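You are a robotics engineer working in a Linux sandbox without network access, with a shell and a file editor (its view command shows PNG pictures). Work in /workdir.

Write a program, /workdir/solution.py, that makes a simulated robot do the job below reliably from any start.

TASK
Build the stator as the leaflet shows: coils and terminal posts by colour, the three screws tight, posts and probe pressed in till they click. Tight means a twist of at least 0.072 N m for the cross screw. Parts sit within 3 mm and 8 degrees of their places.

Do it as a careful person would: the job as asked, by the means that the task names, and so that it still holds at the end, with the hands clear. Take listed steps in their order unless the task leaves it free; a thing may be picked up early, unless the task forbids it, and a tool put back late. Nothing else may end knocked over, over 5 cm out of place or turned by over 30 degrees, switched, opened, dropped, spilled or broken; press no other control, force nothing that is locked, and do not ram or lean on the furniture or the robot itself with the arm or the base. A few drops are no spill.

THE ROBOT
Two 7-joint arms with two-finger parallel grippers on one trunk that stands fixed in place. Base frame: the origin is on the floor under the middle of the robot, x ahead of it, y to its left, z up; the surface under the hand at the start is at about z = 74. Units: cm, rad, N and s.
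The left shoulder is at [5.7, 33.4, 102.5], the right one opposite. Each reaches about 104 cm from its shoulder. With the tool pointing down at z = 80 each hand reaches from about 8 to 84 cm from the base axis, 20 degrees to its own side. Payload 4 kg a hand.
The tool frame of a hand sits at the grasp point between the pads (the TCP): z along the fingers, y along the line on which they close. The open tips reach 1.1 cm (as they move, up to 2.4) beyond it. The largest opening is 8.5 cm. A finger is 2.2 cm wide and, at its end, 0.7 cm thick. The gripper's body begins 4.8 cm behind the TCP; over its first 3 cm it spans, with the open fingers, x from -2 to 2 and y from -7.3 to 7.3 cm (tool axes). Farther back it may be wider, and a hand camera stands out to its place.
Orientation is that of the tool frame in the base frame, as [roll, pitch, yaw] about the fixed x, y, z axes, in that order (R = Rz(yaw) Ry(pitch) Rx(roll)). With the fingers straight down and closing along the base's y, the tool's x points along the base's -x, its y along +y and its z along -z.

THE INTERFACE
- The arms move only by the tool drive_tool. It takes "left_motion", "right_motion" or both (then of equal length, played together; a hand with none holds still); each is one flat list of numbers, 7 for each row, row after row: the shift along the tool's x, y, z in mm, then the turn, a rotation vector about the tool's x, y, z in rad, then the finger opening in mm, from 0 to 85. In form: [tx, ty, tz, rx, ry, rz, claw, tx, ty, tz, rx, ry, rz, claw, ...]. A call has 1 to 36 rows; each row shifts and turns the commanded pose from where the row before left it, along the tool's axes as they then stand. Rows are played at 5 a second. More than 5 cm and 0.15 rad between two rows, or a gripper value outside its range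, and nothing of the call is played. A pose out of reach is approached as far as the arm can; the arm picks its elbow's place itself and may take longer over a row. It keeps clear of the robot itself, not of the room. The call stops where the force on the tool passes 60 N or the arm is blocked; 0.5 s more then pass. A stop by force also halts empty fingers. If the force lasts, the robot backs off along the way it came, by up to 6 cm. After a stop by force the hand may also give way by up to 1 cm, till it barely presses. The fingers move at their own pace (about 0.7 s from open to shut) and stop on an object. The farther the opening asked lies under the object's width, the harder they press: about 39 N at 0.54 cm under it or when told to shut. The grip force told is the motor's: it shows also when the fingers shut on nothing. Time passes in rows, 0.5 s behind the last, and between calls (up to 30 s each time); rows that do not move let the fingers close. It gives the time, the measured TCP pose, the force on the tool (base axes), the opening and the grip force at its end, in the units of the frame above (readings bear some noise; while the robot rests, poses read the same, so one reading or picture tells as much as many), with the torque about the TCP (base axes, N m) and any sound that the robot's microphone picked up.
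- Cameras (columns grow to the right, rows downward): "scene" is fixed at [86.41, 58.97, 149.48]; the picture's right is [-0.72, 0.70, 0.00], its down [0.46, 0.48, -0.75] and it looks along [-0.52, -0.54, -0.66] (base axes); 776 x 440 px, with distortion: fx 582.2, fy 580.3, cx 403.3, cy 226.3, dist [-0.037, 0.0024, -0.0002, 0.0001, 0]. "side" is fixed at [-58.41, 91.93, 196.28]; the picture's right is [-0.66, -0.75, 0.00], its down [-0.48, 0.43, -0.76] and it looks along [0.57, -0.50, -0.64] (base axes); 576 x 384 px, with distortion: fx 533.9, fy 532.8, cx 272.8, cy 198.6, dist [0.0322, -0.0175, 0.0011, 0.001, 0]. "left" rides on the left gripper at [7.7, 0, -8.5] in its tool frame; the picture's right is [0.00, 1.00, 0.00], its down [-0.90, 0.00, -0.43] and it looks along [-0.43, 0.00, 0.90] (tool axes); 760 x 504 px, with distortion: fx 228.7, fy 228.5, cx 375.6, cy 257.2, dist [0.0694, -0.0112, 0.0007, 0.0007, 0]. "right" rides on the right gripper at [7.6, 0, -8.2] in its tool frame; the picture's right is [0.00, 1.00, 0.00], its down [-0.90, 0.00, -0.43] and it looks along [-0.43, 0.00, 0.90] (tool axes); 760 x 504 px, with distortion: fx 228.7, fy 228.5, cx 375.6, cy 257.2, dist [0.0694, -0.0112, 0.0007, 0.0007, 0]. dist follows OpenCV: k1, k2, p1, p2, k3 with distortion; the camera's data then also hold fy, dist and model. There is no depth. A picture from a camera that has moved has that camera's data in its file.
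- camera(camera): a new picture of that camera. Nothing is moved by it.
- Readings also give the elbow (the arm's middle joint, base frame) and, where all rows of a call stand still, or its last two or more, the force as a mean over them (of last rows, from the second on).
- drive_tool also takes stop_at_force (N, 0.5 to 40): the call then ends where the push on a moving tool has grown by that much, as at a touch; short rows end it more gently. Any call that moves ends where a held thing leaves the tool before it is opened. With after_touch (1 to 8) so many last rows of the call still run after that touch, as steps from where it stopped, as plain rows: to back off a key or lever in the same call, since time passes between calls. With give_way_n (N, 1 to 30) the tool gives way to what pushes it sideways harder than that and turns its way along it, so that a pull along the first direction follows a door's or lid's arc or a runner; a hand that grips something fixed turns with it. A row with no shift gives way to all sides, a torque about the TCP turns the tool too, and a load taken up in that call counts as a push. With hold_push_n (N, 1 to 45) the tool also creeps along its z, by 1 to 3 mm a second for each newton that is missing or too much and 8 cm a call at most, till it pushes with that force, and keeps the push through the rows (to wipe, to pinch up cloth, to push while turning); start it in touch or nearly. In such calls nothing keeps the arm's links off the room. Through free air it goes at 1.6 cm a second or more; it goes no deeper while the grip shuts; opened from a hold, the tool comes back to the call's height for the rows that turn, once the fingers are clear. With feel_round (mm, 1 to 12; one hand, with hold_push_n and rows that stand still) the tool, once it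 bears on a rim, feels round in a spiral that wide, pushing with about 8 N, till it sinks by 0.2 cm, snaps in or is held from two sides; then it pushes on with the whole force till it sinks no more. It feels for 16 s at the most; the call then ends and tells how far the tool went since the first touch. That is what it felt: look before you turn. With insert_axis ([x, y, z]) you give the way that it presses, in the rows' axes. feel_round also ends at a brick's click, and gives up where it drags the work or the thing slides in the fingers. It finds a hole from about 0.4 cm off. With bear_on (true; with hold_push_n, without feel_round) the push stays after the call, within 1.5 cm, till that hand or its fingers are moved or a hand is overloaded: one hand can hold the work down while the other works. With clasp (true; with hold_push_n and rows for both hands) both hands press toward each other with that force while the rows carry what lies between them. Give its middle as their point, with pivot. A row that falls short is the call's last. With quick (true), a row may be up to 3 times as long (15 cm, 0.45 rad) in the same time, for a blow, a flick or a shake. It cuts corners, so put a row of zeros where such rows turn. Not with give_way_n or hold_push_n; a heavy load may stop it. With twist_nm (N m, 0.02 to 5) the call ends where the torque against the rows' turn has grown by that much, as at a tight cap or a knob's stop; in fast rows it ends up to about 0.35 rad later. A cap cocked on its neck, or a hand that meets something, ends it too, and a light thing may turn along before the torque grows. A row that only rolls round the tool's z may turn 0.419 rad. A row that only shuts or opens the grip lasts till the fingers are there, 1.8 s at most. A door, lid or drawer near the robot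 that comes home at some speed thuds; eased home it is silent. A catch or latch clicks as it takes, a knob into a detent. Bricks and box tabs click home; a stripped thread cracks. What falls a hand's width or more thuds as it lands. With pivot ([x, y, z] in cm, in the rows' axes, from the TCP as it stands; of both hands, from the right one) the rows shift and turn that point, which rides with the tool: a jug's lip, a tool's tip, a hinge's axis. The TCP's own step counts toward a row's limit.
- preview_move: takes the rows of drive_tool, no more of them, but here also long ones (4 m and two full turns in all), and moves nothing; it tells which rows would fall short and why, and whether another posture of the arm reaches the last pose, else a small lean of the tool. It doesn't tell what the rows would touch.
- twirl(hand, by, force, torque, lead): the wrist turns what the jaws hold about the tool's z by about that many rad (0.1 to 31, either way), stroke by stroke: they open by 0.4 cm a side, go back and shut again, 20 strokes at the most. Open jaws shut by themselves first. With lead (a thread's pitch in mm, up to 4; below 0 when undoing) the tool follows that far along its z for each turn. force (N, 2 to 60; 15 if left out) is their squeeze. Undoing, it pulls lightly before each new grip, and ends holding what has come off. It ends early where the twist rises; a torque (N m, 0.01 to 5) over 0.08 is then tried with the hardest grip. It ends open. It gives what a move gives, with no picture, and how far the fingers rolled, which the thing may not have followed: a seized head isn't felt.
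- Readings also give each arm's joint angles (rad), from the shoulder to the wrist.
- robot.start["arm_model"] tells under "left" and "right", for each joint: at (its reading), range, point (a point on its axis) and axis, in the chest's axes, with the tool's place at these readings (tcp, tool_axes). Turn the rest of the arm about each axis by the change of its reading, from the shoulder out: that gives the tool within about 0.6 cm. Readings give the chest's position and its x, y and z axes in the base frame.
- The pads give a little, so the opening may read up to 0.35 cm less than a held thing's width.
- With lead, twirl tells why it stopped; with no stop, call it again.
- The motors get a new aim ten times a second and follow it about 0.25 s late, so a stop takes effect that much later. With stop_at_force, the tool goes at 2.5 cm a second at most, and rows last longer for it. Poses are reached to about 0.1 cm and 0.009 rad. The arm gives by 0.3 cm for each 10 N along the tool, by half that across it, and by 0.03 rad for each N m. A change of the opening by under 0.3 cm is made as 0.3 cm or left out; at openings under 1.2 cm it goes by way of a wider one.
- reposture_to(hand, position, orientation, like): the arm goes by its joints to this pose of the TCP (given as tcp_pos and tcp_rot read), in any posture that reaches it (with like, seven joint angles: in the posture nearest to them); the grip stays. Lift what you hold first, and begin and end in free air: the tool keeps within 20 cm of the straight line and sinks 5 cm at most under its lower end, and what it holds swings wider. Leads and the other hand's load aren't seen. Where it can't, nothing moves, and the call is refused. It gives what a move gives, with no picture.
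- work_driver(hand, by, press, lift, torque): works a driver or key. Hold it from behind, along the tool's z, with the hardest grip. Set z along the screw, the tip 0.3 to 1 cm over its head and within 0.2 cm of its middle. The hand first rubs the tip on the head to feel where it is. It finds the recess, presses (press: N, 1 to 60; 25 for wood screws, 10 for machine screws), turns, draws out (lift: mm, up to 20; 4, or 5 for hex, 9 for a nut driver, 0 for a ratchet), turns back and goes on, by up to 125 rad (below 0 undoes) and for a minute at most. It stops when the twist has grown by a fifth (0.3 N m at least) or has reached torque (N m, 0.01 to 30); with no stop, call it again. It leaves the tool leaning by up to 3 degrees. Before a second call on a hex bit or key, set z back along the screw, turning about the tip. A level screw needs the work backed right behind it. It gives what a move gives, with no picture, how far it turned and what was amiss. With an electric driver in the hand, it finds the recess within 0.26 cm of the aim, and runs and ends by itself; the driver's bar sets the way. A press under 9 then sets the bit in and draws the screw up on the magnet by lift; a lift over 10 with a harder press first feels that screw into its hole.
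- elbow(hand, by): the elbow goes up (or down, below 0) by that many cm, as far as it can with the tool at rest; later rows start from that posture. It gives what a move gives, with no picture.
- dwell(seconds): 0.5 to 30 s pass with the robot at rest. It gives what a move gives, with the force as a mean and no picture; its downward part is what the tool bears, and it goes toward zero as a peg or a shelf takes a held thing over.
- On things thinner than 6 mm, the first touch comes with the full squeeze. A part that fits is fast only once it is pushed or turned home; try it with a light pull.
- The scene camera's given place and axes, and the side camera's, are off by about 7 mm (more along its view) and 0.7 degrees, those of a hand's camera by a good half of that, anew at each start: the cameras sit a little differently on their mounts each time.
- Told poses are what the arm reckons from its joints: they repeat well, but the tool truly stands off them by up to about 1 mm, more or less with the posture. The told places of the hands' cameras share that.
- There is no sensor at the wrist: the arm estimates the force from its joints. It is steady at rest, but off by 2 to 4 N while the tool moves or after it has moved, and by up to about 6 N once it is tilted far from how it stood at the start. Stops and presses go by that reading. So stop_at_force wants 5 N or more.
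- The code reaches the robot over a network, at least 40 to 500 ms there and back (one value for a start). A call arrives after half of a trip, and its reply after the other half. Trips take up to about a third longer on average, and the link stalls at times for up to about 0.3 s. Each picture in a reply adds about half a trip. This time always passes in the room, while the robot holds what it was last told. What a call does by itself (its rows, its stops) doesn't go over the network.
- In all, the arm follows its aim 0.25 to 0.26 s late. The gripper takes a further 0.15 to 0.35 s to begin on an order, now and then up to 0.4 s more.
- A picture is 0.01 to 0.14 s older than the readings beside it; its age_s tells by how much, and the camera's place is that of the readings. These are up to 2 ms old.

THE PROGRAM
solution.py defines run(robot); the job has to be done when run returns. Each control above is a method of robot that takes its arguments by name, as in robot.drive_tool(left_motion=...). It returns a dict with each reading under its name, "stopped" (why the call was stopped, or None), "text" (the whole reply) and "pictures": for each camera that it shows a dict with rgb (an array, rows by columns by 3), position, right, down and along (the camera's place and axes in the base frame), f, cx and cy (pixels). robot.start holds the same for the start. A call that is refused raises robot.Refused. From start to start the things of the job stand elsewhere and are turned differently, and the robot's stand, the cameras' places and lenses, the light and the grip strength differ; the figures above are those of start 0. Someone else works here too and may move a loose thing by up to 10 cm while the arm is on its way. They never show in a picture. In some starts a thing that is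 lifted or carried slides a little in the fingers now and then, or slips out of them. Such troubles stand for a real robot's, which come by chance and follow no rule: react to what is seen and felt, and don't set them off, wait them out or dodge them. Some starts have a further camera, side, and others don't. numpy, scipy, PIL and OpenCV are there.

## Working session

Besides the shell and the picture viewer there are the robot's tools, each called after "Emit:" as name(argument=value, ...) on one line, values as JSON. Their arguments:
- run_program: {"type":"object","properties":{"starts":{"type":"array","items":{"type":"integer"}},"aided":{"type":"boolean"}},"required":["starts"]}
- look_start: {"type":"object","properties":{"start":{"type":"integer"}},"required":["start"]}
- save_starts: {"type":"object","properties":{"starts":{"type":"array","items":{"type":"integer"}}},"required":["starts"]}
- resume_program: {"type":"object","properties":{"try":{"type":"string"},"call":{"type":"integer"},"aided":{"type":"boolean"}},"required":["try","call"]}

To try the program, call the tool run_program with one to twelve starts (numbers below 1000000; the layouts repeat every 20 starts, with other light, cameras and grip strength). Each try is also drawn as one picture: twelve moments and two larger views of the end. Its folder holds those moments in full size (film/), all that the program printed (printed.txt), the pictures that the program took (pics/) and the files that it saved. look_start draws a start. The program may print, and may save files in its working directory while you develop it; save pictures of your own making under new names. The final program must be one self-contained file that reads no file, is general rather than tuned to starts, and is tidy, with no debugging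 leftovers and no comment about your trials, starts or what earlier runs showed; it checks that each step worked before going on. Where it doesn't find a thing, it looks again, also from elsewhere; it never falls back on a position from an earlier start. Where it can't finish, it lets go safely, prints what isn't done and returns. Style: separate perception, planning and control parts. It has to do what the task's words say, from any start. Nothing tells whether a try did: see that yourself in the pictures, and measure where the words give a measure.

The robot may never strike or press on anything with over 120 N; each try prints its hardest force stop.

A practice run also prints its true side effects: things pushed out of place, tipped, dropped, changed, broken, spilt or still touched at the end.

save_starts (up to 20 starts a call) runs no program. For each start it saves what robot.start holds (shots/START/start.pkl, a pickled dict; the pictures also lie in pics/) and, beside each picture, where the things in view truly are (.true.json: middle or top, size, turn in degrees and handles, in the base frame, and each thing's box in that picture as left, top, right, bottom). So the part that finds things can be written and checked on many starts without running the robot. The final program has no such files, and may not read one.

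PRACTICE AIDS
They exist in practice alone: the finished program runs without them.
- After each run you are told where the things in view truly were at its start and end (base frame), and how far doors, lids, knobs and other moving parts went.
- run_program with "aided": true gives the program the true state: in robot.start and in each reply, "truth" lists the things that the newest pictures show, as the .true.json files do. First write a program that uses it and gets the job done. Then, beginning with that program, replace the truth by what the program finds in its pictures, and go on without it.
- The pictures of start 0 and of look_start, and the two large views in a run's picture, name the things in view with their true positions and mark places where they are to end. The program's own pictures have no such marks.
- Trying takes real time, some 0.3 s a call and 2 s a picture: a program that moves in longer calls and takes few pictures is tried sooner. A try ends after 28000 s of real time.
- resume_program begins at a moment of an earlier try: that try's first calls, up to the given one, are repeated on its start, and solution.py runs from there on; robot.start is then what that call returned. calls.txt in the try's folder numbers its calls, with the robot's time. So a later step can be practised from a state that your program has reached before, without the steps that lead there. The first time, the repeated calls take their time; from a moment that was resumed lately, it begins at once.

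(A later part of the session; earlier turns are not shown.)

```bash
cd /workdir && cat src/30_planning.py
```

```text
# ======================================================================================
# Planning: what the arms can reach, what is in their way, and how to get there
# ======================================================================================

class Kinematics:
    """One arm's model. All methods work on many postures at once."""

    def __init__(self, model, chest):
        self.zero = np.array(model["at"])
        self.low, self.high = np.array(model["range"]).T + np.array([[0.1], [-0.1]])
        self.low[[3, 5]], self.high[0] = (0.22, 0.15), 1.22
        self.points = apply(chest, model["point"])
        self.axes = unit(np.array(model["axis"]) @ chest[:3, :3].T)
        tool_axes = Rotation.from_matrix(np.array(model["tool_axes"]).T).as_matrix()
        self.tool = chest @ frame(tool_axes, model["tcp"])
        self.shoulder = self.points[1]
        self.column = np.array([[*(self.shoulder - depth * UP), 5.5] for depth in (0, 8, 16, 24)])

    def forward(self, joints):
        """The joints' places and axes, and the tool's pose."""
        angles = np.atleast_2d(joints) - self.zero
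        moved = np.tile(np.eye(4), (len(angles), 1, 1))
        points, axes = [], []
        for angle, point, axis in zip(angles.T, self.points, self.axes):
            points.append(moved[:, :3, :3] @ point + moved[:, :3, 3])
            axes.append(moved[:, :3, :3] @ axis)
            cross = np.cross(np.eye(3), axis)
            link = np.tile(np.eye(4), (len(angles), 1, 1))
            link[:, :3, :3] += (np.sin(angle)[:, None, None] * cross
                                + (1 - np.cos(angle))[:, None, None] * (cross @ cross))
            link[:, :3, 3] = point - link[:, :3, :3] @ point
            moved = moved @ link
        return np.stack(points, 1), np.stack(axes, 1), moved @ self.tool

    def solve(self, poses, seeds, rounds=30):
        """Postures near the seeds that reach the poses, and which of them do."""
        joints = np.clip(np.atleast_2d(seeds), self.low, self.high)
        poses = np.broadcast_to(poses, (len(joints), 4, 4))
        for count in range(rounds + 1):
            points, axes, tools = self.forward(joints)
            twist = Rotation.from_matrix(poses[:, :3, :3] @ tools[:, :3, :3].transpose(0, 2, 1))
            error = np.c_[(poses[:, :3, 3] - tools[:, :3, 3]) / 30, twist.as_rotvec()]
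            if count == rounds:
                return joints, np.linalg.norm(error, axis=1) < 0.002
            columns = np.concatenate([np.cross(axes, tools[:, None, :3, 3] - points) / 30, axes], 2)
            jacobian = columns.transpose(0, 2, 1)
            damping = 1e-4 + 0.05 * (error ** 2).sum(1)
            pseudo = columns @ np.linalg.inv(jacobian @ columns + damping[:, None, None] * np.eye(6))
            ease = -0.3 * self.strain(joints)[1] * (count < rounds - 8)
            change = ease + (pseudo @ (error - (jacobian @ ease[..., None])[..., 0])[..., None])[..., 0]
            change /= np.maximum(1, np.abs(change).max(1, keepdims=True) / 0.5)
            joints = np.clip(joints + change, self.low, self.high)

    def carry(self, places, seeds):
        """Postures that bring the tool to places with the wrist left as in the seeds, and which do."""
        joints, moving = np.array(seeds), [0, 1, 3]
        for _ in range(12):
            points, axes, tools = self.forward(joints)
            error = places - tools[:, :3, 3]
            columns = np.cross(axes, tools[:, None, :3, 3] - points)[:, moving]
            system = columns @ columns.transpose(0, 2, 1) + 30 * np.eye(3)
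            joints[:, moving] += np.clip(np.linalg.solve(system, columns @ error[..., None])[..., 0], -0.3, 0.3)
            joints = np.clip(joints, self.low, self.high)
        return joints, np.linalg.norm(error, axis=1) < 4

    def strain(self, joints):
        """How far the elbow is swung out and joints crowd their limits; also the gradient."""
        over = np.maximum(joints - self.high + 0.35, 0) - np.maximum(self.low + 0.35 - joints, 0)
        swing = joints * [0, 0, 1, 0, 0, 0, 0]
        return (2 * over ** 2 + 0.25 * swing ** 2).sum(-1), 4 * over + 0.5 * swing

    def seeds(self, pose):
        """Elbow-up postures that face the pose, with the wrist turned various ways."""
        wrist = apply(pose, [0, 0, -31]) - self.points[0]
        heading = np.clip(np.arctan2(wrist[1], wrist[0]) * np.sign(self.axes[0, 2]), -2, 2)
        rolls = (0,) if pose[2, 2] < -0.8 else (-1.7, 1.7)
        return np.array([[heading, 0.7, 0, 1.5, roll, 1.1, spin] for roll in rolls for spin in (-2, 0, 2)])

    def links(self, joints):
        """Balls (x, y, z, radius) along the upper arm and forearm."""
        points = self.forward(joints)[0]
        centres = np.stack([points[:, a] + t * (points[:, b] - points[:, a])
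                            for a, b in ((1, 3), (3, 5)) for t in np.linspace(0.2, 1, 5)], 1)
        return np.concatenate([centres, np.full(centres.shape[:2] + (1,), 5.5)], 2)


def hand_balls(gap):
    """Balls (x, y, z, radius) that cover the hand and wrist, in the tool frame."""
    tip, half, skin = fingertip(gap), gap / 2, PAD_THICKNESS / 2
    finger = [(x, half + skin, tip - z, skin)
              for x in np.linspace(-1, 1, 4) * (PAD_HALF_WIDTH - skin) for z in (skin, 1.0, 1.7, 2.4)]
    finger += [(0, half + 0.8, tip - 3.9, 1.3), (0, half + 1.5, tip - 5.4, 1.7),
               (0, 3.3 + gap / 4, -5.5, 2.0), (0, 4.0 + gap / 7, -8.0, 2.0), (0, 1.6, -7.0, 2.3),
               (7.8, 1.2, -9.0, 2.6)]
    wrist = [(0, 0, z, 4.8) for z in (-12, -16, -20, -25, -30)] + [(6, 0, -17, 3.5), (4.5, 0, -10.5, 2.4)]
    return np.r_[finger, np.array(finger) * [1, -1, 1, 1], wrist]


class Surroundings:
    """What an arm has to keep clear of: the bench, convex solids and the other arm's balls."""

    def __init__(self, bench, solids, balls):
        self.bench, self.solids, self.balls = bench, solids, balls

    def with_balls(self, balls):
        return Surroundings(self.bench, self.solids, np.r_[self.balls, balls])

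    def clearance(self, balls):
        """The least room that each set of balls has."""
        centres, radii = balls[..., :3], balls[..., 3]
        room = room_from(self.solids, centres)
        if len(self.balls):
            squares = ((centres ** 2).sum(-1)[..., None] - 2 * centres @ self.balls[:, :3].T
                       + (self.balls[:, :3] ** 2).sum(-1))
            room = np.minimum(room, (np.sqrt(np.maximum(squares, 0)) - self.balls[:, 3]).min(-1))
        above = centres[..., 2] - self.bench + np.where(radii < 0.5, 1.0, 0.0)
        return (np.minimum(room, above) - radii).min(-1)


class Planner:
    """Finds postures and routes for one arm, as it stands, in given surroundings."""

    def __init__(self, kinematics, joints, surroundings):
        self.kinematics, self.joints, self.surroundings = kinematics, joints, surroundings

    def hand_room(self, poses, gap):
        return self.surroundings.clearance(place_balls(poses, hand_balls(gap)))

    def arm_is_clear(self, joints):
        return (self.surroundings.clearance(self.kinematics.links(joints)) > 2) & (np.abs(joints[:, 2]) < 1.6)

    def postures(self, poses):
        """The easiest posture for each pose and its cost, which is infinite out of reach."""
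        arm = self.kinematics
        best, costs = np.tile(self.joints, (len(poses), 1)), np.full(len(poses), np.inf)
        near = [k for k, pose in enumerate(poses)
                if np.linalg.norm(apply(pose, [0, 0, -31]) - arm.shoulder) < 73.6]
        if not near:
            return best, costs
        seeds = [np.r_[arm.seeds(poses[k]), [self.joints]] for k in near]
        owners = np.repeat(near, [len(group) for group in seeds])
        joints, reached = arm.solve(np.array(poses)[owners], np.concatenate(seeds))
        reached &= self.arm_is_clear(joints)
        cost = arm.strain(joints)[0] + 0.04 * np.abs(joints - self.joints).sum(1)
        for owner, posture, value in zip(owners[reached], joints[reached], cost[reached]):
            if value < costs[owner]:
                best[owner], costs[owner] = posture, value
        return best, costs

    def stroke_costs(self, strokes):
        """Postures and costs for strokes: lists of poses, passed in line from the first on."""
        if not len(strokes):
            return np.zeros((0, 7)), np.zeros(0)
        strokes = np.array(strokes)
        postures, costs = self.postures(strokes[:, 0])
        alive = np.flatnonzero(np.isfinite(costs))
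        joints = postures[alive]
        for poses in strokes[alive, 1:].transpose(1, 0, 2, 3) if len(alive) else ():
            joints, reached = self.kinematics.solve(poses, joints, 14)
            costs[alive] += np.where(reached & self.arm_is_clear(joints), self.kinematics.strain(joints)[0], np.inf)
        return postures, costs

    def descents(self, tools, gaps, height):
        """Postures at a height above tool poses, and what it costs to go down from there."""
        room = np.array([self.hand_room(tool, gap)[0] for tool, gap in zip(tools, gaps)])
        postures, costs = np.tile(self.joints, (len(tools), 1)), np.full(len(tools), np.inf)
        free = np.flatnonzero(room > 0.03)
        postures[free], costs[free] = self.stroke_costs([[raised(tools[k], height), tools[k]] for k in free])
        return postures, costs + 0.8 * ramp(room, 1.2, 0)

    def way_is_clear(self, joints, tools, balls, margin):
        """Whether a way keeps its margin, or at least as much room as there is at its ends."""
        room = self.surroundings.clearance(np.concatenate(
            [place_balls(tools, balls), self.kinematics.links(joints)], 1))
        gone = [np.linalg.norm(tools[:, :3, 3] - end[:3, 3], axis=1) for end in tools[[0, -1]]]
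        wanted = np.minimum(room[0] + 0.2 * gone[0], room[-1] + 0.2 * gone[1]) - 0.2
        return bool((room >= np.minimum(margin, wanted)).all())

    def hop_is_clear(self, first, last, balls, margin):
        """Whether the arm may go by its joints from one posture to another."""
        count = int(8 + 12 * np.abs(last - first).max())
        joints = np.linspace(first, last, count)
        tools = self.kinematics.forward(joints)[2]
        path = tools[:, :3, 3]
        return (np.linalg.norm(path - np.linspace(path[0], path[-1], count), axis=1).max() < 16
                and path[:, 2].min() > path[[0, -1], 2].min() - 3.5
                and self.way_is_clear(joints, tools, balls, margin))

    def line_is_clear(self, first, last, balls, margin):
        """Whether the tool may go straight from one pose to another."""
        length, angle = apart(first, last)
        tools, joints = [first] + between(first, last, int(max(length / 2.5, angle / 0.15)) + 1), [self.joints]
        for tool in tools[1:]:
            posture, reached = self.kinematics.solve(tool, joints[-1], 8)
            if not reached[0]:
                return False
            joints.append(posture[0])
        return self.way_is_clear(np.array(joints), np.array(tools), balls, margin)

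    def detours(self, goal):
        """Postures between the present one and the goal, higher up or to the side."""
        arm = self.kinematics
        ends = arm.forward([self.joints, goal])[2][:, :3, 3]
        outward = np.array([0, np.sign(arm.shoulder[1]), 0])
        places, seeds = [], []
        for t in np.linspace(0, 1, 7):
            place = ends[0] + t * (ends[1] - ends[0])
            back = unit((arm.shoulder - place) * [1, 1, 0])
            for lift, draw, side in ((0, 0, 0), (3, 0, 0), (1, 9, 0), (1, -9, 0), (1, -17, 0), (7, 0, 0), (13, 0, 0),
                                     (8, 8, 0), (10, 0, 16), (22, 0, 0), (22, 14, 0), (22, -12, 0)):
                places.append(place + lift * UP + draw * back + side * outward)
                seeds.append(self.joints + t * (goal - self.joints))
        seeds = np.array(seeds)
        seeds[:, 5] = np.maximum(seeds[:, 5], 0.7)
        stops, reached = arm.carry(np.array(places), seeds)
        return stops[reached]

    def lanes(self, goal):
        """Postures all along the way and beside it, with the tool as high and as turned as at either end."""
        seeds = np.array([self.joints, goal])
        tools = self.kinematics.forward(seeds)[2]
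        ends = tools[:, :3, 3]
        spots = ends[0] + grid(*[np.arange(-96, 97, 8.0)] * 2, 0)
        spots = np.r_[ends, spots[distance(spots[:, None], np.linspace(*ends, 12)).min(1) < 17]]
        stops = [(frame(tool[:3, :3], (*spot[:2], z)), seed) for tool, seed in zip(tools, seeds) if tool[2, 2] < -0.6
                 for z in np.unique(ends[:, 2].round(1)) for spot in spots]
        if not stops:
            return seeds[:0]
        postures, reached = self.kinematics.solve(*map(np.array, zip(*stops)), 20)
        return postures[reached & self.arm_is_clear(postures)]

    def hop_costs(self, nodes, risk):
        """What hops between postures cost: their time, or with a load their time and length weighed by risk."""
        times = 2.8 * np.abs(nodes[:, None] - nodes).max(2)
        if not risk:
            return 1.1 + times
        costs, places = np.zeros_like(times), self.kinematics.forward(nodes)[2][:, :3, 3]
        for k, node in enumerate(nodes):
            joints = node + np.array([1, 3, 5])[:, None, None] / 6 * (nodes[k:] - node)
            risks = risk(self.kinematics.forward(joints.reshape(-1, 7))[2]).reshape(3, -1).mean(0)
            lengths = np.linalg.norm(places[k:] - places[k], axis=1)
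            costs[k:, k] = costs[k, k:] = 0.3 + (0.2 + times[k, k:] + 0.12 * lengths) * (0.15 + risks)
        return costs

    def route(self, goal, balls, margin, risk=None):
        """Postures that lead to the goal posture by clear hops, or None. Hops are tested as they come in question."""
        stops = np.r_[self.detours(goal), self.lanes(goal)] if risk else self.detours(goal)
        room = self.surroundings.clearance(place_balls(self.kinematics.forward(np.r_[[goal], stops])[2], balls))
        nodes = np.r_[[self.joints, goal], stops[room[1:] > margin]]
        costs, clear = self.hop_costs(nodes, risk), {}
        for _ in range(400 if risk else 1500):
            following, path = dijkstra(costs, indices=1, return_predecessors=True)[1], [0]
            if following[0] < 0:
                break
            while path[-1] != 1:
                path.append(following[path[-1]])
            for hop in sorted(zip(path, path[1:]), key=min):
                clear[hop] = hop in clear or self.hop_is_clear(*nodes[list(hop)], balls, margin)
                if not clear[hop]:
                    costs[hop] = costs[hop[::-1]] = np.inf
                    break
            else:
                return nodes[path[1:]]
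        return self.route(goal, balls, margin) if risk else None
```

```bash
cd /workdir && cat src/32_tasks.py
```

```text
HOVER, CARRY, BACK_OFF = 8.0, 3.0, 5.0
# How far a hand may lean, and by how much that is turned aside from the way to its shoulder.
LEANS = rad([(0, 0), (7, 0), (13, 0), (20, 0), (27, 0), (10, 75), (10, -75), (20, 75), (20, -75)])


@dataclass
class Grasp:
    """The tool's pose in a part's frame once shut on it, the part's width there, and the opening before.

    A low grasp has its fingertips so near the bench that they first feel for it; then it may sidle towards the part.
    Slack is doubt about the width. For a lengthwise grasp it doesn't matter which end is which.
    Fingers that shut on nothing try again, deeper by the reserve.
    """
    tool: np.ndarray
    width: float
    opening: float
    cost: float = 0.0
    low: bool = False
    slack: float = 0.0
    sidle: float = 0.0
    lengthwise: bool = False
    reserve: float = 0.0


def radial_grasps(angle, inner, outer, tips, leans=(0,)):
    """Grasps from above across a curved part, between two radii."""
    width = outer - inner
    return [Grasp(turn(z=angle) @ upright(inner + width / 2, 0, tips, yaw) @ turn(y=lean) @ frame(DOWN)
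                  @ shift(z=-fingertip(width)), width, width + 1.1, 8 * abs(lean))
            for yaw in (-np.pi / 2, np.pi / 2) for lean in leans]


COIL_GRASPS = radial_grasps(0, COIL_OUTER - COIL_WIDTH, COIL_OUTER, COIL_GRIP, rad([0, -9, 9]))
RING_GRASPS = [grasp for angle in rad([0, 68, 112, 180, 235, 305])
               for grasp in radial_grasps(angle, np.sqrt(RING_INNER ** 2 - PAD_HALF_WIDTH ** 2), RING_OUTER, 0.15)]


def low_grasps(thing, ground, held, width, opening, toward, leans):
    """Grasps with the fingertips down at the bench; the hand leans toward a point, for more reach or room.

    Ground is a frame on the bench between the pads, which must reach past the held points of the thing.
    """
    centre, held = ground[:3, 3], apply(thing.pose, held)
    corners = [(x * PAD_HALF_WIDTH, y * (opening / 2 + PAD_THICKNESS), fingertip(opening))
               for x in (-1, 1) for y in (-1, 1)]
    grasps = []
    for flip, (lean, aside) in itertools.product((0, np.pi), leans):
        tool = ground @ turn(z=flip) @ frame(DOWN) @ shift(z=-fingertip(width))
        tool = leaned(tool, np.r_[centre[:2], held[:, 2].max()], apply(about(centre, turn(z=aside)), toward), lean)
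        tool = raised(tool, centre[2] + 0.08 - apply(tool, corners)[:, 2].min())
        depth = fingertip(width) - apply(inverse(tool), held)[:, 2].max()
        if depth > 0.15:
            grasps.append(Grasp(inverse(thing.pose) @ tool, width, opening, 4 * lean + ramp(depth, 0.4, 0), True))
    return grasps


def below(thing, station):
    """A frame on the bench below a height on a lying peg, with x towards its head."""
    return thing.pose @ inverse(thing.kind.rest) @ shift(x=station - thing.kind.peg.length / 2)


def footing(thing):
    """The height of what a lying peg or coil rests on."""
    if thing.kind.peg:
        return below(thing, 0)[2, 3]
    return apply(thing.pose, np.r_[COIL_CORNERS, COIL_CORNERS + COIL_TOP * UP])[:, 2].min()


def cross_grasps(thing, station, play, shoulder, leans):
    """Grasps across a lying peg, with the pads' middle at a height on it."""
    peg = thing.kind.peg
    low, high, radius, _ = max((section for section in peg.sections
                                if section[0] < station + 0.8 and section[1] > station - 0.8), key=lambda s: s[2])
    if peg.width(station - PAD_HALF_WIDTH - 0.1, station + PAD_HALF_WIDTH + 0.1) > 2 * radius + 0.2:
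        return []
    held = np.clip(station + 0.7 * (peg is SCREW), low, high)
    return low_grasps(thing, below(thing, station), [held * UP], 2 * radius, 2 * radius + play, shoulder, leans)


def toppled_grasps(thing, shoulder):
    """Grasps across a coil that has fallen over. A hand that leans toward the pin can stand it up again."""
    held = [(COIL_MIDDLE[0], 0, 2.8)]
    middle, corners = apply(thing.pose, held[0]), apply(thing.pose, COIL_CORNERS + 2.8 * UP)
    ground = upright(*middle[:2], footing(thing), np.arctan2(thing.pose[1, 2], thing.pose[0, 2]))
    sides = apply(inverse(ground), corners)[:, 1]
    ground = ground @ shift(y=(sides.min() + sides.max()) / 2)
    ways = ((apply(ground, (50, 0, 0)), rad([(15, 0), (25, 0), (35, 0), (45, 0)])), (shoulder, LEANS))
    return [replace(grasp, cost=0.3 * grasp.cost, slack=0.4) for toward, leans in ways
            for grasp in low_grasps(thing, ground, held, 3.45, 5.5, toward, leans)]


def waist_grasps(thing, shoulder):
    """Grasps of a lying peg that leave its head free for the other hand."""
    peg = thing.kind.peg
    return cross_grasps(thing, peg.waist, 1.1, shoulder, LEANS[:1] if peg is SCREW else LEANS[:2])


def head_grasp(peg, lean):
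    """The grasp from beyond a peg's head. A leaning hand holds it nearer the pads' lower corner."""
    width = peg.width(peg.neck, peg.neck + PAD_LENGTH)
    tool = shift(z=peg.neck) @ turn(y=lean) @ frame(DOWN) @ shift(np.clip(2 * lean, -0.5, 0.5), 0, -fingertip(width))
    return Grasp(tool, width, width + 1.3, 8 * abs(lean), reserve=0.25)


def spun(grasp, count=12):
    """A grasp of a peg, from all sides."""
    return [replace(grasp, tool=turn(z=yaw) @ grasp.tool) for yaw in np.arange(count) * 2 * np.pi / count]


def any_grasps(thing, shoulder):
    """All the ways to take a thing up as it lies or stands."""
    peg = thing.kind.peg
    if thing.kind is RING:
        return RING_GRASPS
    if not peg:
        return COIL_GRASPS if thing.stands else toppled_grasps(thing, shoulder)
    if thing.stands:
        return [grasp for lean in rad([0, -10, 10, -20, 20]) for grasp in spun(head_grasp(peg, lean))]
    if peg is DRIVER:
        return [replace(grasp, cost=grasp.cost + 0.25 * abs(station - peg.waist))
                for station in (peg.waist, 16.6, 8.8, 6.0, 3.2)
                for grasp in cross_grasps(thing, station, 1.3, shoulder, LEANS)]
    return [grasp for station in np.arange(-0.3, peg.length + 0.5, 0.45)
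            for grasp in cross_grasps(thing, station, 0.8, shoulder, LEANS)]


def end_grasps(thing, shoulder):
    """Grasps from end to end, for a peg or coil that lies along something. They may be askew and off the middle."""
    if thing.stands or thing.kind is SCREWDRIVER:
        return []
    peg = thing.kind.peg
    ends = np.array([0 * UP, peg.length * UP] if peg else [(COIL_MIDDLE[0], 0, z) for z in (0, 5.7)])
    first, last = apply(thing.pose, ends)
    middle = upright(*(first + last)[:2] / 2, footing(thing), np.arctan2(*(last - first)[1::-1]) + np.pi / 2)
    length, doubt, grasps = ends[1, 2], 0 if peg else 0.5, []
    for skew, side in itertools.product((0, -0.3, 0.3, -0.6, 0.6), (0, -0.6, 0.6, -1.3, 1.3)):
        width = length * np.cos(skew) + (0.5 if peg else 2.0) * abs(skew)
        grasps += [replace(grasp, cost=grasp.cost + 1 + abs(side) + 2 * abs(skew), slack=doubt + 0.4 * abs(skew),
                           sidle=0.7 * abs(side), lengthwise=True)
                   for grasp in low_grasps(thing, middle @ turn(z=skew) @ shift(x=side), ends, width,
                                           min(width + 1.3 + doubt, WIDEST), shoulder, LEANS[:5])]
    return grasps


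def restings(kind, by_head):
    """How a thing may be left on the bench, best first, with its middle over the origin and the bench at zero.

    A peg that is held by its head is left aslant on its tip, to lie down.
    """
    poses = [shift(z=0.1) @ turn(y=0.3)] if by_head else [guise.rest for guise in (kind, *kind.toppled)]
    return [shift(*apply(pose, kind.middle) * [-1, -1, 0]) @ pose for pose in poses]


@dataclass
class Transfer:
    """A way for an arm to take a thing up, with the posture above it; then perhaps a goal and its posture."""
    cost: float
    arm: object
    thing: Thing
    grasp: Grasp
    first: np.ndarray
    goal: int = None
    last: np.ndarray = None


def plan_picks(arm, planner, thing, grasps):
    """The ways for an arm to take a thing up, best first. Those like one that was tried in vain come late."""
    tools = [thing.pose @ grasp.tool for grasp in grasps if not thing.defies_grip]
    postures, costs = planner.descents(tools, [grasp.opening for grasp in grasps], HOVER)
    costs += [sum(1.0 * all(np.less(apart(tool, vain), (1.5, 0.4))) for vain in thing.tried[1:]) for tool in tools]
    return sorted((Transfer(cost + grasp.cost, arm, thing, grasp, posture)
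                   for grasp, posture, cost in zip(grasps, postures, costs) if np.isfinite(cost)),
                  key=lambda pick: pick.cost)


def plan_placing(picks, planner, goals):
    """The best of the picks that can be brought to one of some goals, or None."""
    pairs = list(itertools.product(picks, range(len(goals))))
    postures, costs = planner.descents([goals[k] @ pick.grasp.tool for pick, k in pairs],
                                       [pick.grasp.width + 0.5 for pick, _ in pairs], HOVER)
    return cheapest(replace(pick, cost=pick.cost + cost + 0.04 * np.abs(posture - pick.first).sum(), goal=k,
                            last=posture) for (pick, k), posture, cost in zip(pairs, postures, costs))


def cheapest(plans):
    return min((plan for plan in plans if plan and np.isfinite(plan.cost)), key=lambda plan: plan.cost, default=None)


@dataclass
class Stance:
    """A pose of the tool, and the posture in which the arm comes to it or above it."""
    cost: float
    arm: object
    tool: np.ndarray
    posture: np.ndarray


def plan_stance(arm, planner, tools, gap, height, costs=0.0):
    """The best of some poses for the tool to come down to from a height."""
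    postures, more = planner.descents(tools, [gap] * len(tools), height)
    best = np.argmin(more + costs)
    return Stance((more + costs)[best], arm, tools[best], postures[best])


def plan_poke(arm, planner, point, tip, gap, height, heading=0.0):
    """The best way to bring a tip, given in the tool frame, down on a point, leaning as little as can be."""
    for lean in rad(np.r_[0:17:2, 22, 28]):
        tools = [leaned(upright(*point, yaw) @ frame(DOWN) @ shift(*-tip), point, planner.kinematics.shoulder, lean)
                 for yaw in heading + np.arange(12) * np.pi / 6]
        stance = plan_stance(arm, planner, tools, gap, height, 30 * lean)
        if np.isfinite(stance.cost):
            break
    return stance


def viewpoints(arm, planner, target, depth):
    """For each of twelve yaws, the best stance to look down on a point from."""
    leans = np.array([0, 0.25, 0.5])
    poses = [leaned(upright(*target, yaw) @ frame(DOWN) @ shift(-4, 0, -depth), target, planner.kinematics.shoulder,
                    lean) for yaw in np.arange(12) * np.pi / 6 for lean in leans]
    postures, costs = planner.postures(poses)
    costs = np.where(planner.hand_room(poses, 4.0) > 2.5, costs, np.inf).reshape(12, -1) + 2 * leans
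    return [Stance(costs.flat[k], arm, poses[k], postures[k]) for k in np.arange(12) * len(leans) + costs.argmin(1)]


def views_all_round(stances, roll):
    """Up to three of twelve viewpoints whose yaws differ widely, in the order of least turning from a roll."""
    triples = [[stance for stance in (stances[(first + k * apart_by) % 12] for k in range(3))
                if np.isfinite(stance.cost)] for first in range(12) for apart_by in (3, 4)]

    def cost(triple):
        rolls = [stance.posture[6] for stance in triple]
        return sum(stance.cost - 3 for stance in triple) + 0.05 * (max(rolls, default=0) - min(rolls, default=0))

    return sorted(min(triples, key=cost), key=lambda stance: -stance.posture[6] * np.sign(roll))


@dataclass
class Meeting:
    """Where a peg stands upright between a level hand at its waist and a hand at its head."""
    pose: np.ndarray
    waist: Grasp
    level: Stance
    head: Grasp
    above: Stance


def plan_meeting(giver, level, taker, above, kind, waist, head, spots):
    """Plans a handover over one of some (x, y, z, cost), given both arms with their planners and grasps."""
    facing = turn(z=-np.arctan2(waist.tool[1, 2], waist.tool[0, 2]))
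    height = (facing @ waist.tool)[2, 3]
    poses = np.array([upright(x, y, z - height, heading) for x, y, z, _ in spots
                      for heading in np.arange(16) * np.pi / 8])
    tools, extra = poses @ facing @ waist.tool, np.repeat(np.array(spots)[:, 3], 16)
    inward = -tools[:, 1, 2] * np.sign(level.kinematics.shoulder[1])
    roomy = np.flatnonzero((inward > 0.6) & (level.hand_room(tools, waist.opening) > 2.5)
                           & (level.surroundings.clearance(place_balls(poses, kind.balls)) > 2.5))
    postures, costs = level.stroke_costs([[tools[k], tools[k] @ shift(z=-BACK_OFF)] for k in roomy])
    costs += extra[roomy] + 0.6 * ramp(postures[:, 5], 0.9, 0.3)
    for index in np.argsort(costs)[:np.isfinite(costs).sum()]:
        pose, stance = poses[roomy[index]], Stance(costs[index], giver, tools[roomy[index]], postures[index])
        balls = np.r_[level.kinematics.links(stance.posture)[0] + [0, 0, 0, 4],
                      place_balls(stance.tool, hand_balls(waist.width))[0]]
        beside = Planner(above.kinematics, above.joints, above.surroundings.with_balls(balls))
        heads = [pose @ turn(z=side * np.pi / 2) @ head.tool for side in (-1, 1)]
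        other = plan_stance(taker, beside, heads, head.opening, HOVER)
        if np.isfinite(other.cost):
            return Meeting(pose @ facing, waist, stance, head, other)
    return None
```

```bash
cd /workdir && cat src/40_control.py src/42_lookout.py
```

```text
# ======================================================================================
# Control: the arms' moves
# ======================================================================================

class Rig:
    """The robot's two arms, kept up to date with every reply."""

    def __init__(self, robot):
        self.robot, self.clicks, self.clock = robot, 0, 0.0
        chest = frame(np.array(robot.start["chest axes"]).T, robot.start["chest position"])
        self.left, self.right = (Arm(self, name, Kinematics(robot.start["arm_model"][name], chest))
                                 for name in ("left", "right"))
        self.arms = (self.left, self.right)
        for arm in self.arms:
            arm.note(robot.start)
            arm.claw = min(arm.gap, WIDEST)

    def call(self, control, **arguments):
        """Uses a control, counts the clicks that are heard, and notices a load that is gone."""
        try:
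            reply = getattr(self.robot, control)(**arguments)
        except self.robot.Refused as refusal:
            raise Refusal(str(refusal)) from refusal
        self.clicks += bool(re.search(r"heard:.*(snap|click)", reply["text"]))
        self.clock = reply.get("clock") or self.clock
        for arm in self.arms:
            arm.note(reply)
        for arm in self.arms:
            slipped = f"({arm.name} hand): the held thing left" in (reply["stopped"] or "")
            if arm.load and (slipped or arm.gap < arm.claw + 0.2):
                thing, arm.load = arm.held, None
                raise Lost(thing)
        return reply


class Arm:
    def __init__(self, rig, name, kinematics):
        self.rig, self.name, self.kinematics, self.mount = rig, name, kinematics, Mount()
        self.pose = self.joints = self.force = self.gap = self.claw = None
        self.load = None

    @property
    def other(self):
        return self.rig.right if self is self.rig.left else self.rig.left

    def note(self, reply):
        def reading(key):
            return np.array(reply[f"{self.name}_{key}"], float)

        if f"{self.name}_tcp_pos" in reply:
            self.pose = frame(Rotation.from_euler("xyz", reading("tcp_rot")).as_matrix(), reading("tcp_pos"))
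            self.joints, self.force = reading("joint angles"), reading("ft_force")
            self.gap = float(reading("finger_gap"))

    @property
    def held(self):
        """The load, whose own pose is kept in the tool frame, in the base frame."""
        return Thing(self.load.kind, self.pose @ self.load.pose)

    @property
    def holds_head(self):
        return self.load.kind.peg is not None and self.load.pose[2, 2] < -0.8

    def tool_for(self, pose):
        """The tool's pose that brings the load to a pose."""
        return pose @ inverse(self.load.pose)

    def cover(self):
        """Balls that cover the hand and its load, in the tool frame."""
        loads = [place_balls(self.load.pose, self.load.kind.balls)[0]] if self.load else []
        return np.concatenate([hand_balls(self.gap)] + loads)

    def balls(self):
        return np.r_[self.kinematics.column, self.kinematics.links(self.joints)[0],
                     place_balls(self.pose, self.cover())[0]]

    def look(self):
        picture = self.rig.call("camera", camera=self.name)["pictures"][self.name]
        view = View(picture, self.pose, self.gap, self.mount)
        return view.behind(placed(self.other.pose, hand_solids(self.other.gap)))

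    def drive(self, poses, claw=None, **options):
        """Passes through poses, a row for each. Gives the last reply."""
        if claw is not None:
            self.claw = float(np.clip(claw, 0, WIDEST))
        rows = [[*(10 * (inverse(a) @ b)[:3, 3]), *rotation_between(a, b), 10 * self.claw]
                for a, b in zip([self.pose] + poses, poses)]
        for first in range(0, len(rows), 36):
            motion = [float(value) for row in rows[first:first + 36] for value in row]
            reply = self.rig.call("drive_tool", **{self.name + "_motion": motion}, **options)
            if reply["stopped"]:
                break
        return reply

    def glide(self, goal, pace=3.0, claw=None, **options):
        """Goes in a straight line, by at most pace in a row."""
        length, angle = apart(self.pose, goal)
        return self.drive(between(self.pose, goal, int(max(length / pace, angle / 0.12)) + 1), claw, **options)

    def settle(self, goal, tolerance=0.06):
        """Takes out what is left between the tool's pose and a goal in free air."""
        for _ in range(2):
            length, angle = apart(self.pose, goal)
            if length < tolerance and angle < 0.012:
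                break
            self.glide(goal, 1.0)

    def rise(self, height):
        self.glide(raised(self.pose, height), 2.0)

    def touch(self, tool, first, last, up=UP):
        """Feels its way down between two heights over a tool pose, and gives the height where that ends."""
        if not self.glide(shift(*first * up) @ tool, 1.0, stop_at_force=9)["stopped"]:
            self.settle(shift(*first * up) @ tool)
            self.glide(shift(*last * up) @ tool, 0.15, stop_at_force=6)
        return (self.pose - tool)[:3, 3] @ up

    def push(self, force, rows, **options):
        """Bears straight down with a force."""
        return self.drive([self.pose] * rows, hold_push_n=force, insert_axis=(-self.pose[2, :3]).tolist(), **options)

    def grip(self, claw):
        """Moves the fingers alone and gives the opening that they come to."""
        self.drive([self.pose] * 2, claw)
        return self.gap

    def close_on(self, grasp):
        """Grips hard, and tells whether what the fingers found is as wide as expected."""
        doubt = 0.07 + 0.13 * grasp.width + grasp.slack
        if self.grip(grasp.width - doubt - 0.65) < grasp.width - doubt and grasp.reserve:
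            note("DEEPER", self.gap)
            self.grip(grasp.width + 0.8)
            self.glide(self.pose @ shift(z=grasp.reserve + 0.1), 0.15, stop_at_force=6)
            self.grip(grasp.width - doubt - 0.65)
        return abs(self.gap - grasp.width) < doubt

    def hop(self, joints, goal=None, halvings=4):
        """Goes by the joints to a planned posture. A way that is refused is halved, and short bits are driven."""
        goal = self.kinematics.forward(joints)[2][0] if goal is None else goal
        with warnings.catch_warnings():
            warnings.simplefilter("ignore")
            angles = Rotation.from_matrix(goal[:3, :3]).as_euler("xyz")
        try:
            return self.rig.call("reposture_to", hand=self.name, position=goal[:3, 3].tolist(),
                                 orientation=angles.tolist(), like=joints.tolist())
        except Refusal:
            if not halvings or np.abs(joints - self.joints).max() < 0.3:
                return self.glide(goal, stop_at_force=15)
        reply = self.hop((self.joints + joints) / 2, halvings=halvings - 1)
        return reply if reply["stopped"] else self.hop(joints, goal, halvings - 1)


class Mover:
    """Takes the arms about the bench without touching anything."""

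    def __init__(self, rig, scene):
        self.rig, self.scene = rig, scene

    def planner(self, arm, without=None, alone=True):
        """Alone, it plans as if the other arm had made way."""
        balls = arm.other.kinematics.column if alone else arm.other.balls()
        solids = self.scene.solids(without) + self.scene.unseen()
        return Planner(arm.kinematics, arm.joints, Surroundings(self.scene.bench, solids, balls))

    @staticmethod
    def berth(arm):
        return shift(34, 47 * np.sign(arm.kinematics.shoulder[1]), 105) @ frame(DOWN)

    def is_parked(self, arm):
        return np.linalg.norm((arm.pose - self.berth(arm))[:3, 3]) < 6

    def handiest(self, plans):
        """The best of some plans, or None; it takes time to change arms."""
        return cheapest(replace(plan, cost=plan.cost + 0.3 * (not self.is_parked(plan.arm.other)))
                        for plan in plans if plan)

    def park(self, arm):
        pose = self.berth(arm)
        if not self.is_parked(arm):
            poses = [pose @ turn(z=yaw) for yaw in np.arange(8) * np.pi / 4]
            postures, costs = self.planner(arm).postures(poses)
            self.travel(arm, poses[np.argmin(costs)], postures[np.argmin(costs)])

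    def send(self, arm, pose, posture=None):
        """Travels once the other arm has made way."""
        self.park(arm.other)
        self.travel(arm, pose, posture)

    def go_over(self, stance, height):
        if stance is None or not np.isfinite(stance.cost):
            raise Setback("a place is out of reach")
        self.send(stance.arm, raised(stance.tool, height), stance.posture)

    def travel(self, arm, pose, posture=None):
        """Goes to a pose, straight where that is near and clear, else by the joints."""
        planner = self.planner(arm, alone=False)
        if posture is None:
            (posture,), (cost,) = planner.postures([pose])
            if not np.isfinite(cost):
                raise Setback("a place is out of reach")
        near = apart(arm.pose, pose)[0] < 12 and np.abs(posture - arm.joints).max() < 0.5
        for margin in (1.5 if arm.load else 2.5, 0.8, 0.0):
            straight = planner.line_is_clear(arm.pose, pose, arm.cover(), 0.6 * margin)
            route = None if near and straight else planner.route(posture, arm.cover(), margin, self.drop_risk(arm))
            if route is not None:
                for joints in route[:-1]:
                    self.unhindered(arm.hop(joints))
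                self.unhindered(arm.hop(posture, pose))
                break
            if straight:
                self.unhindered(arm.glide(pose))
                break
        if apart(arm.pose, pose)[0] > 1.5:
            raise Setback(f"the {arm.name} arm finds no way")

    def drop_risk(self, arm):
        """For an arm with a load, a function that tells how bad it would be to lose that at some tool poses."""
        return arm.load and (lambda tools: self.scene.risk(tools[:, :3, :3] @ arm.load.middle + tools[:, :3, 3]))

    def over_bare_bench(self, arm, tip, costs):
        """Holds a tip, given in the tool frame, over one free spot after another, and yields each.

        Costs is a function that rates spots.
        """
        spots = self.scene.free_spots(5)
        remote = 3 * np.maximum(distance(spots, arm.kinematics.shoulder) - 62, 0)
        for spot in spots[np.argsort(costs(spots) + remote)[:60:12]]:
            stance = plan_poke(arm, self.planner(arm), spot, tip, arm.gap, CARRY)
            if np.isfinite(stance.cost):
                self.go_over(stance, CARRY)
                yield spot

    def skim(self, arm, spots):
        """Takes the load straight and level to the first of some spots that has a clear way."""
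        planner = self.planner(arm, alone=False)
        for spot in spots:
            goal = shift(*(spot - arm.held.middle)[:2]) @ arm.pose
            if planner.line_is_clear(arm.pose, goal, arm.cover(), 1.0):
                self.unhindered(arm.glide(goal))
                break

    @staticmethod
    def unhindered(reply):
        if reply["stopped"]:
            raise Setback("a move was stopped: " + reply["stopped"])


SURVEY = ((38, 12), (62, 12), (62, 42), (36, 45))


class Lookout:
    """Takes the hands' cameras to where things can be seen."""

    def __init__(self, mover):
        self.mover, self.rig, self.scene = mover, mover.rig, mover.scene
        self.hint, self.visits, self.inspections, self.deadline = None, Counter(), 0, np.inf

    def survey(self):
        """Looks over the bench with both hands' cameras and calibrates them."""
        views = []
        for arm in self.rig.arms:
            arm.glide(raised(arm.pose, max(105 - arm.pose[2, 3], 0)), claw=2.0)
        for arm, side in zip(self.rig.arms, (1, -1)):
            for x, y in SURVEY:
                self.mover.send(arm, shift(x, side * y, 105) @ frame(DOWN))
                views.append(arm.look())
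            calibrate_colours(views[-4:])
            calibrate_by_pads(views[-4::2])
        self.scene.things.clear()
        self.scene.find_leaflet(views)
        self.scene.take_in(views, BIG_TO_SMALL)
        housing, levels = self.find(HOUSING)[0], []
        for arm in self.rig.arms[::-1]:
            levels.append(self.feel_bench(arm))
            stances = viewpoints(arm, self.mover.planner(arm), housing.middle + 4 * UP, 12)
            close = [self.view_from(stance) for stance in views_all_round(stances, arm.joints[6])]
            housing.pose = calibrate_by_housing(close, raised(housing.pose, levels[-1] - housing.pose[2, 3]))
            note("calibrated", arm.name, arm.mount.error, housing.pose[:3, 3], np.degrees(yaw_of(housing.pose)), len(close))
        self.scene.bench, self.scene.surveyed = np.mean(levels), True
        self.scene.find_leaflet(views)

    def feel_bench(self, arm):
        """The height at which an arm's fingertips meet the bench."""
        tip, housing = fingertip(arm.gap) * UP, self.scene.housing.middle
        for spot in self.mover.over_bare_bench(arm, tip, lambda spots: distance(spots, housing)
                                               + 0.3 * distance(spots, arm.kinematics.shoulder)):
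            height = arm.touch(shift(*spot - apply(arm.pose, tip)) @ arm.pose, 1.0, -1.2)
            note("bench", arm.name, spot, round(height, 2), arm.gap)
            arm.rise(HOVER)
            if abs(height) < 0.7:
                return spot[2] + height
        raise Setback("the bench can't be felt")

    def view_from(self, stance):
        self.mover.go_over(stance, 0)
        return stance.arm.look()

    def look_at(self, target, depth, side=None):
        """A view down on a point, if possible from one of three sides, else from the handiest."""
        stances = [replace(stance, cost=stance.cost + 10 * (side not in (None, k // 4))) for arm in self.rig.arms
                   for k, stance in enumerate(viewpoints(arm, self.mover.planner(arm), target, depth))]
        return self.view_from(self.mover.handiest(stances))

    def search(self, kind, looks, enough):
        """Looks about the bench, beginning near the hint, until there is enough of a kind."""
        spots = grid(np.arange(26, 90, 14), np.arange(-70, 71, 14), self.scene.bench)
        spots = spots[self.scene.on_bench(spots, 6) > 0.3]
        hint = spots.mean(0) if self.hint is None else self.hint
        for _ in range(looks):
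            if enough():
                return
            spot = min(spots, key=lambda spot: distance(spot, hint) + 45 * self.visits[tuple(spot)])
            self.visits[tuple(spot)] += 1
            try:
                view = self.look_at(spot, 18, sum(self.visits.values()) % 3)
            except Setback:
                continue
            self.scene.take_in([view], [kind, *self.scene.missing()])
            note("searched", kind.name, spot, [(t.middle, round(t.score, 2)) for t in self.scene.loose(kind)])

    def find(self, kind):
        """The things of a kind that lie about; at least one."""
        self.search(kind, 80, lambda: self.scene.loose(kind) or self.rig.clock > self.deadline)
        if not self.scene.loose(kind) or self.rig.clock > self.deadline:
            raise Missing(f"no {kind.name} is to be had")
        return self.scene.loose(kind)

    def find_head(self, kind):
        """Finds pegs, and looks at a lying post until it is plain which of its ends is the head."""
        for _ in range(5):
            peg = self.find(kind)[0]
            if not peg.has_like_ends or peg.lead > 0.1:
                break
            self.inspect(peg)
            note("lead", peg.lead, peg.pose[:3, 2])
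        return self.find(kind)

    def follow(self, thing):
        """Looks for a thing that has got away."""
        self.hint, self.visits = thing.middle, Counter()
        others = self.scene.loose(thing.kind)[:self.scene.wanted(thing.kind) - 1]
        self.scene.things = [other for other in self.scene.things if other.kind is not thing.kind] + others
        self.search(thing.kind, 8, lambda: thing.kind not in self.scene.missing())

    def confirm(self, view, thing):
        """Finds a thing again in a close view, or else notes where it was expected. Missing things may be there too."""
        found = self.scene.check(view, thing)
        self.scene.take_in([view], self.scene.missing())
        if not found:
            self.hint = thing.middle
        return found

    def inspect(self, thing):
        """Takes a close look at a thing, from another side each time. Tells whether it is there."""
        self.inspections += 1
        return self.confirm(self.look_at(thing.middle, 12, self.inspections % 3), thing)

    def review_housing(self):
        """Looks at the housing from above, once more if it has been moved."""
        for depth in (16, 12):
            if not self.scene.check_housing(self.look_at(self.scene.housing.middle + 4 * UP, depth)):
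                break

    def check_load(self, arm):
        """Sees how a coil or the ring sits in the fingers, and gives the view past it."""
        view, kind = arm.look(), arm.load.kind
        found = in_fingers(view, kind, arm.load.pose)
        note("in hand", kind.name, round(found.share, 2), apply(found.pose, kind.middle) - arm.load.middle, rotation_between(arm.load.pose, found.pose) * 57.3)
        if found.share < 0.35:
            raise Setback(f"the {kind.name} sits badly in the fingers")
        arm.load.pose = found.pose
        note_truth(self.rig, arm.held)
        return view.behind(arm.held.solids)

    def check_housing(self, view):
        old = self.scene.housing.pose
        if self.scene.check_housing(view):
            raise Setback("the housing has been moved")
        note("housing", (self.scene.housing.pose - old)[:3, 3], self.scene.ring and self.scene.ring.pose[:2, 3])

    def check_seat(self, arm, kind, seat):
        """Looks at a part just let go at its seat. Gives None if it lies there, else the pose that it has."""
        for side in (None, 0, 1, 2):
            try:
                view = arm.look() if side is None else self.look_at(self.scene.housing.middle + 5 * UP, 10, side)
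            except Setback:
                continue
            self.scene.check_housing(view.behind(placed(self.scene.housing.pose @ seat, kind.solids)))
            pose = self.scene.housing.pose @ seat
            found = in_seat(view, kind, pose)
            off = inverse(pose) @ found.pose
            note("seated", round(found.share, 2), apply(off, kind.middle) - kind.middle, rotation_between(pose, found.pose) * 57.3)
            note_truth(self.rig, Thing(kind, pose))
            if found.share > 0.5:
                height, tilt = apply(off, kind.middle)[2] - kind.middle[2], angle_between(off[:3, 2], UP)
                slack = 1 if kind is RING else 2
                return None if height < 0.45 * slack and tilt < 0.06 * slack else found.pose
        raise Lost(Thing(kind, self.scene.housing.pose @ seat))
```

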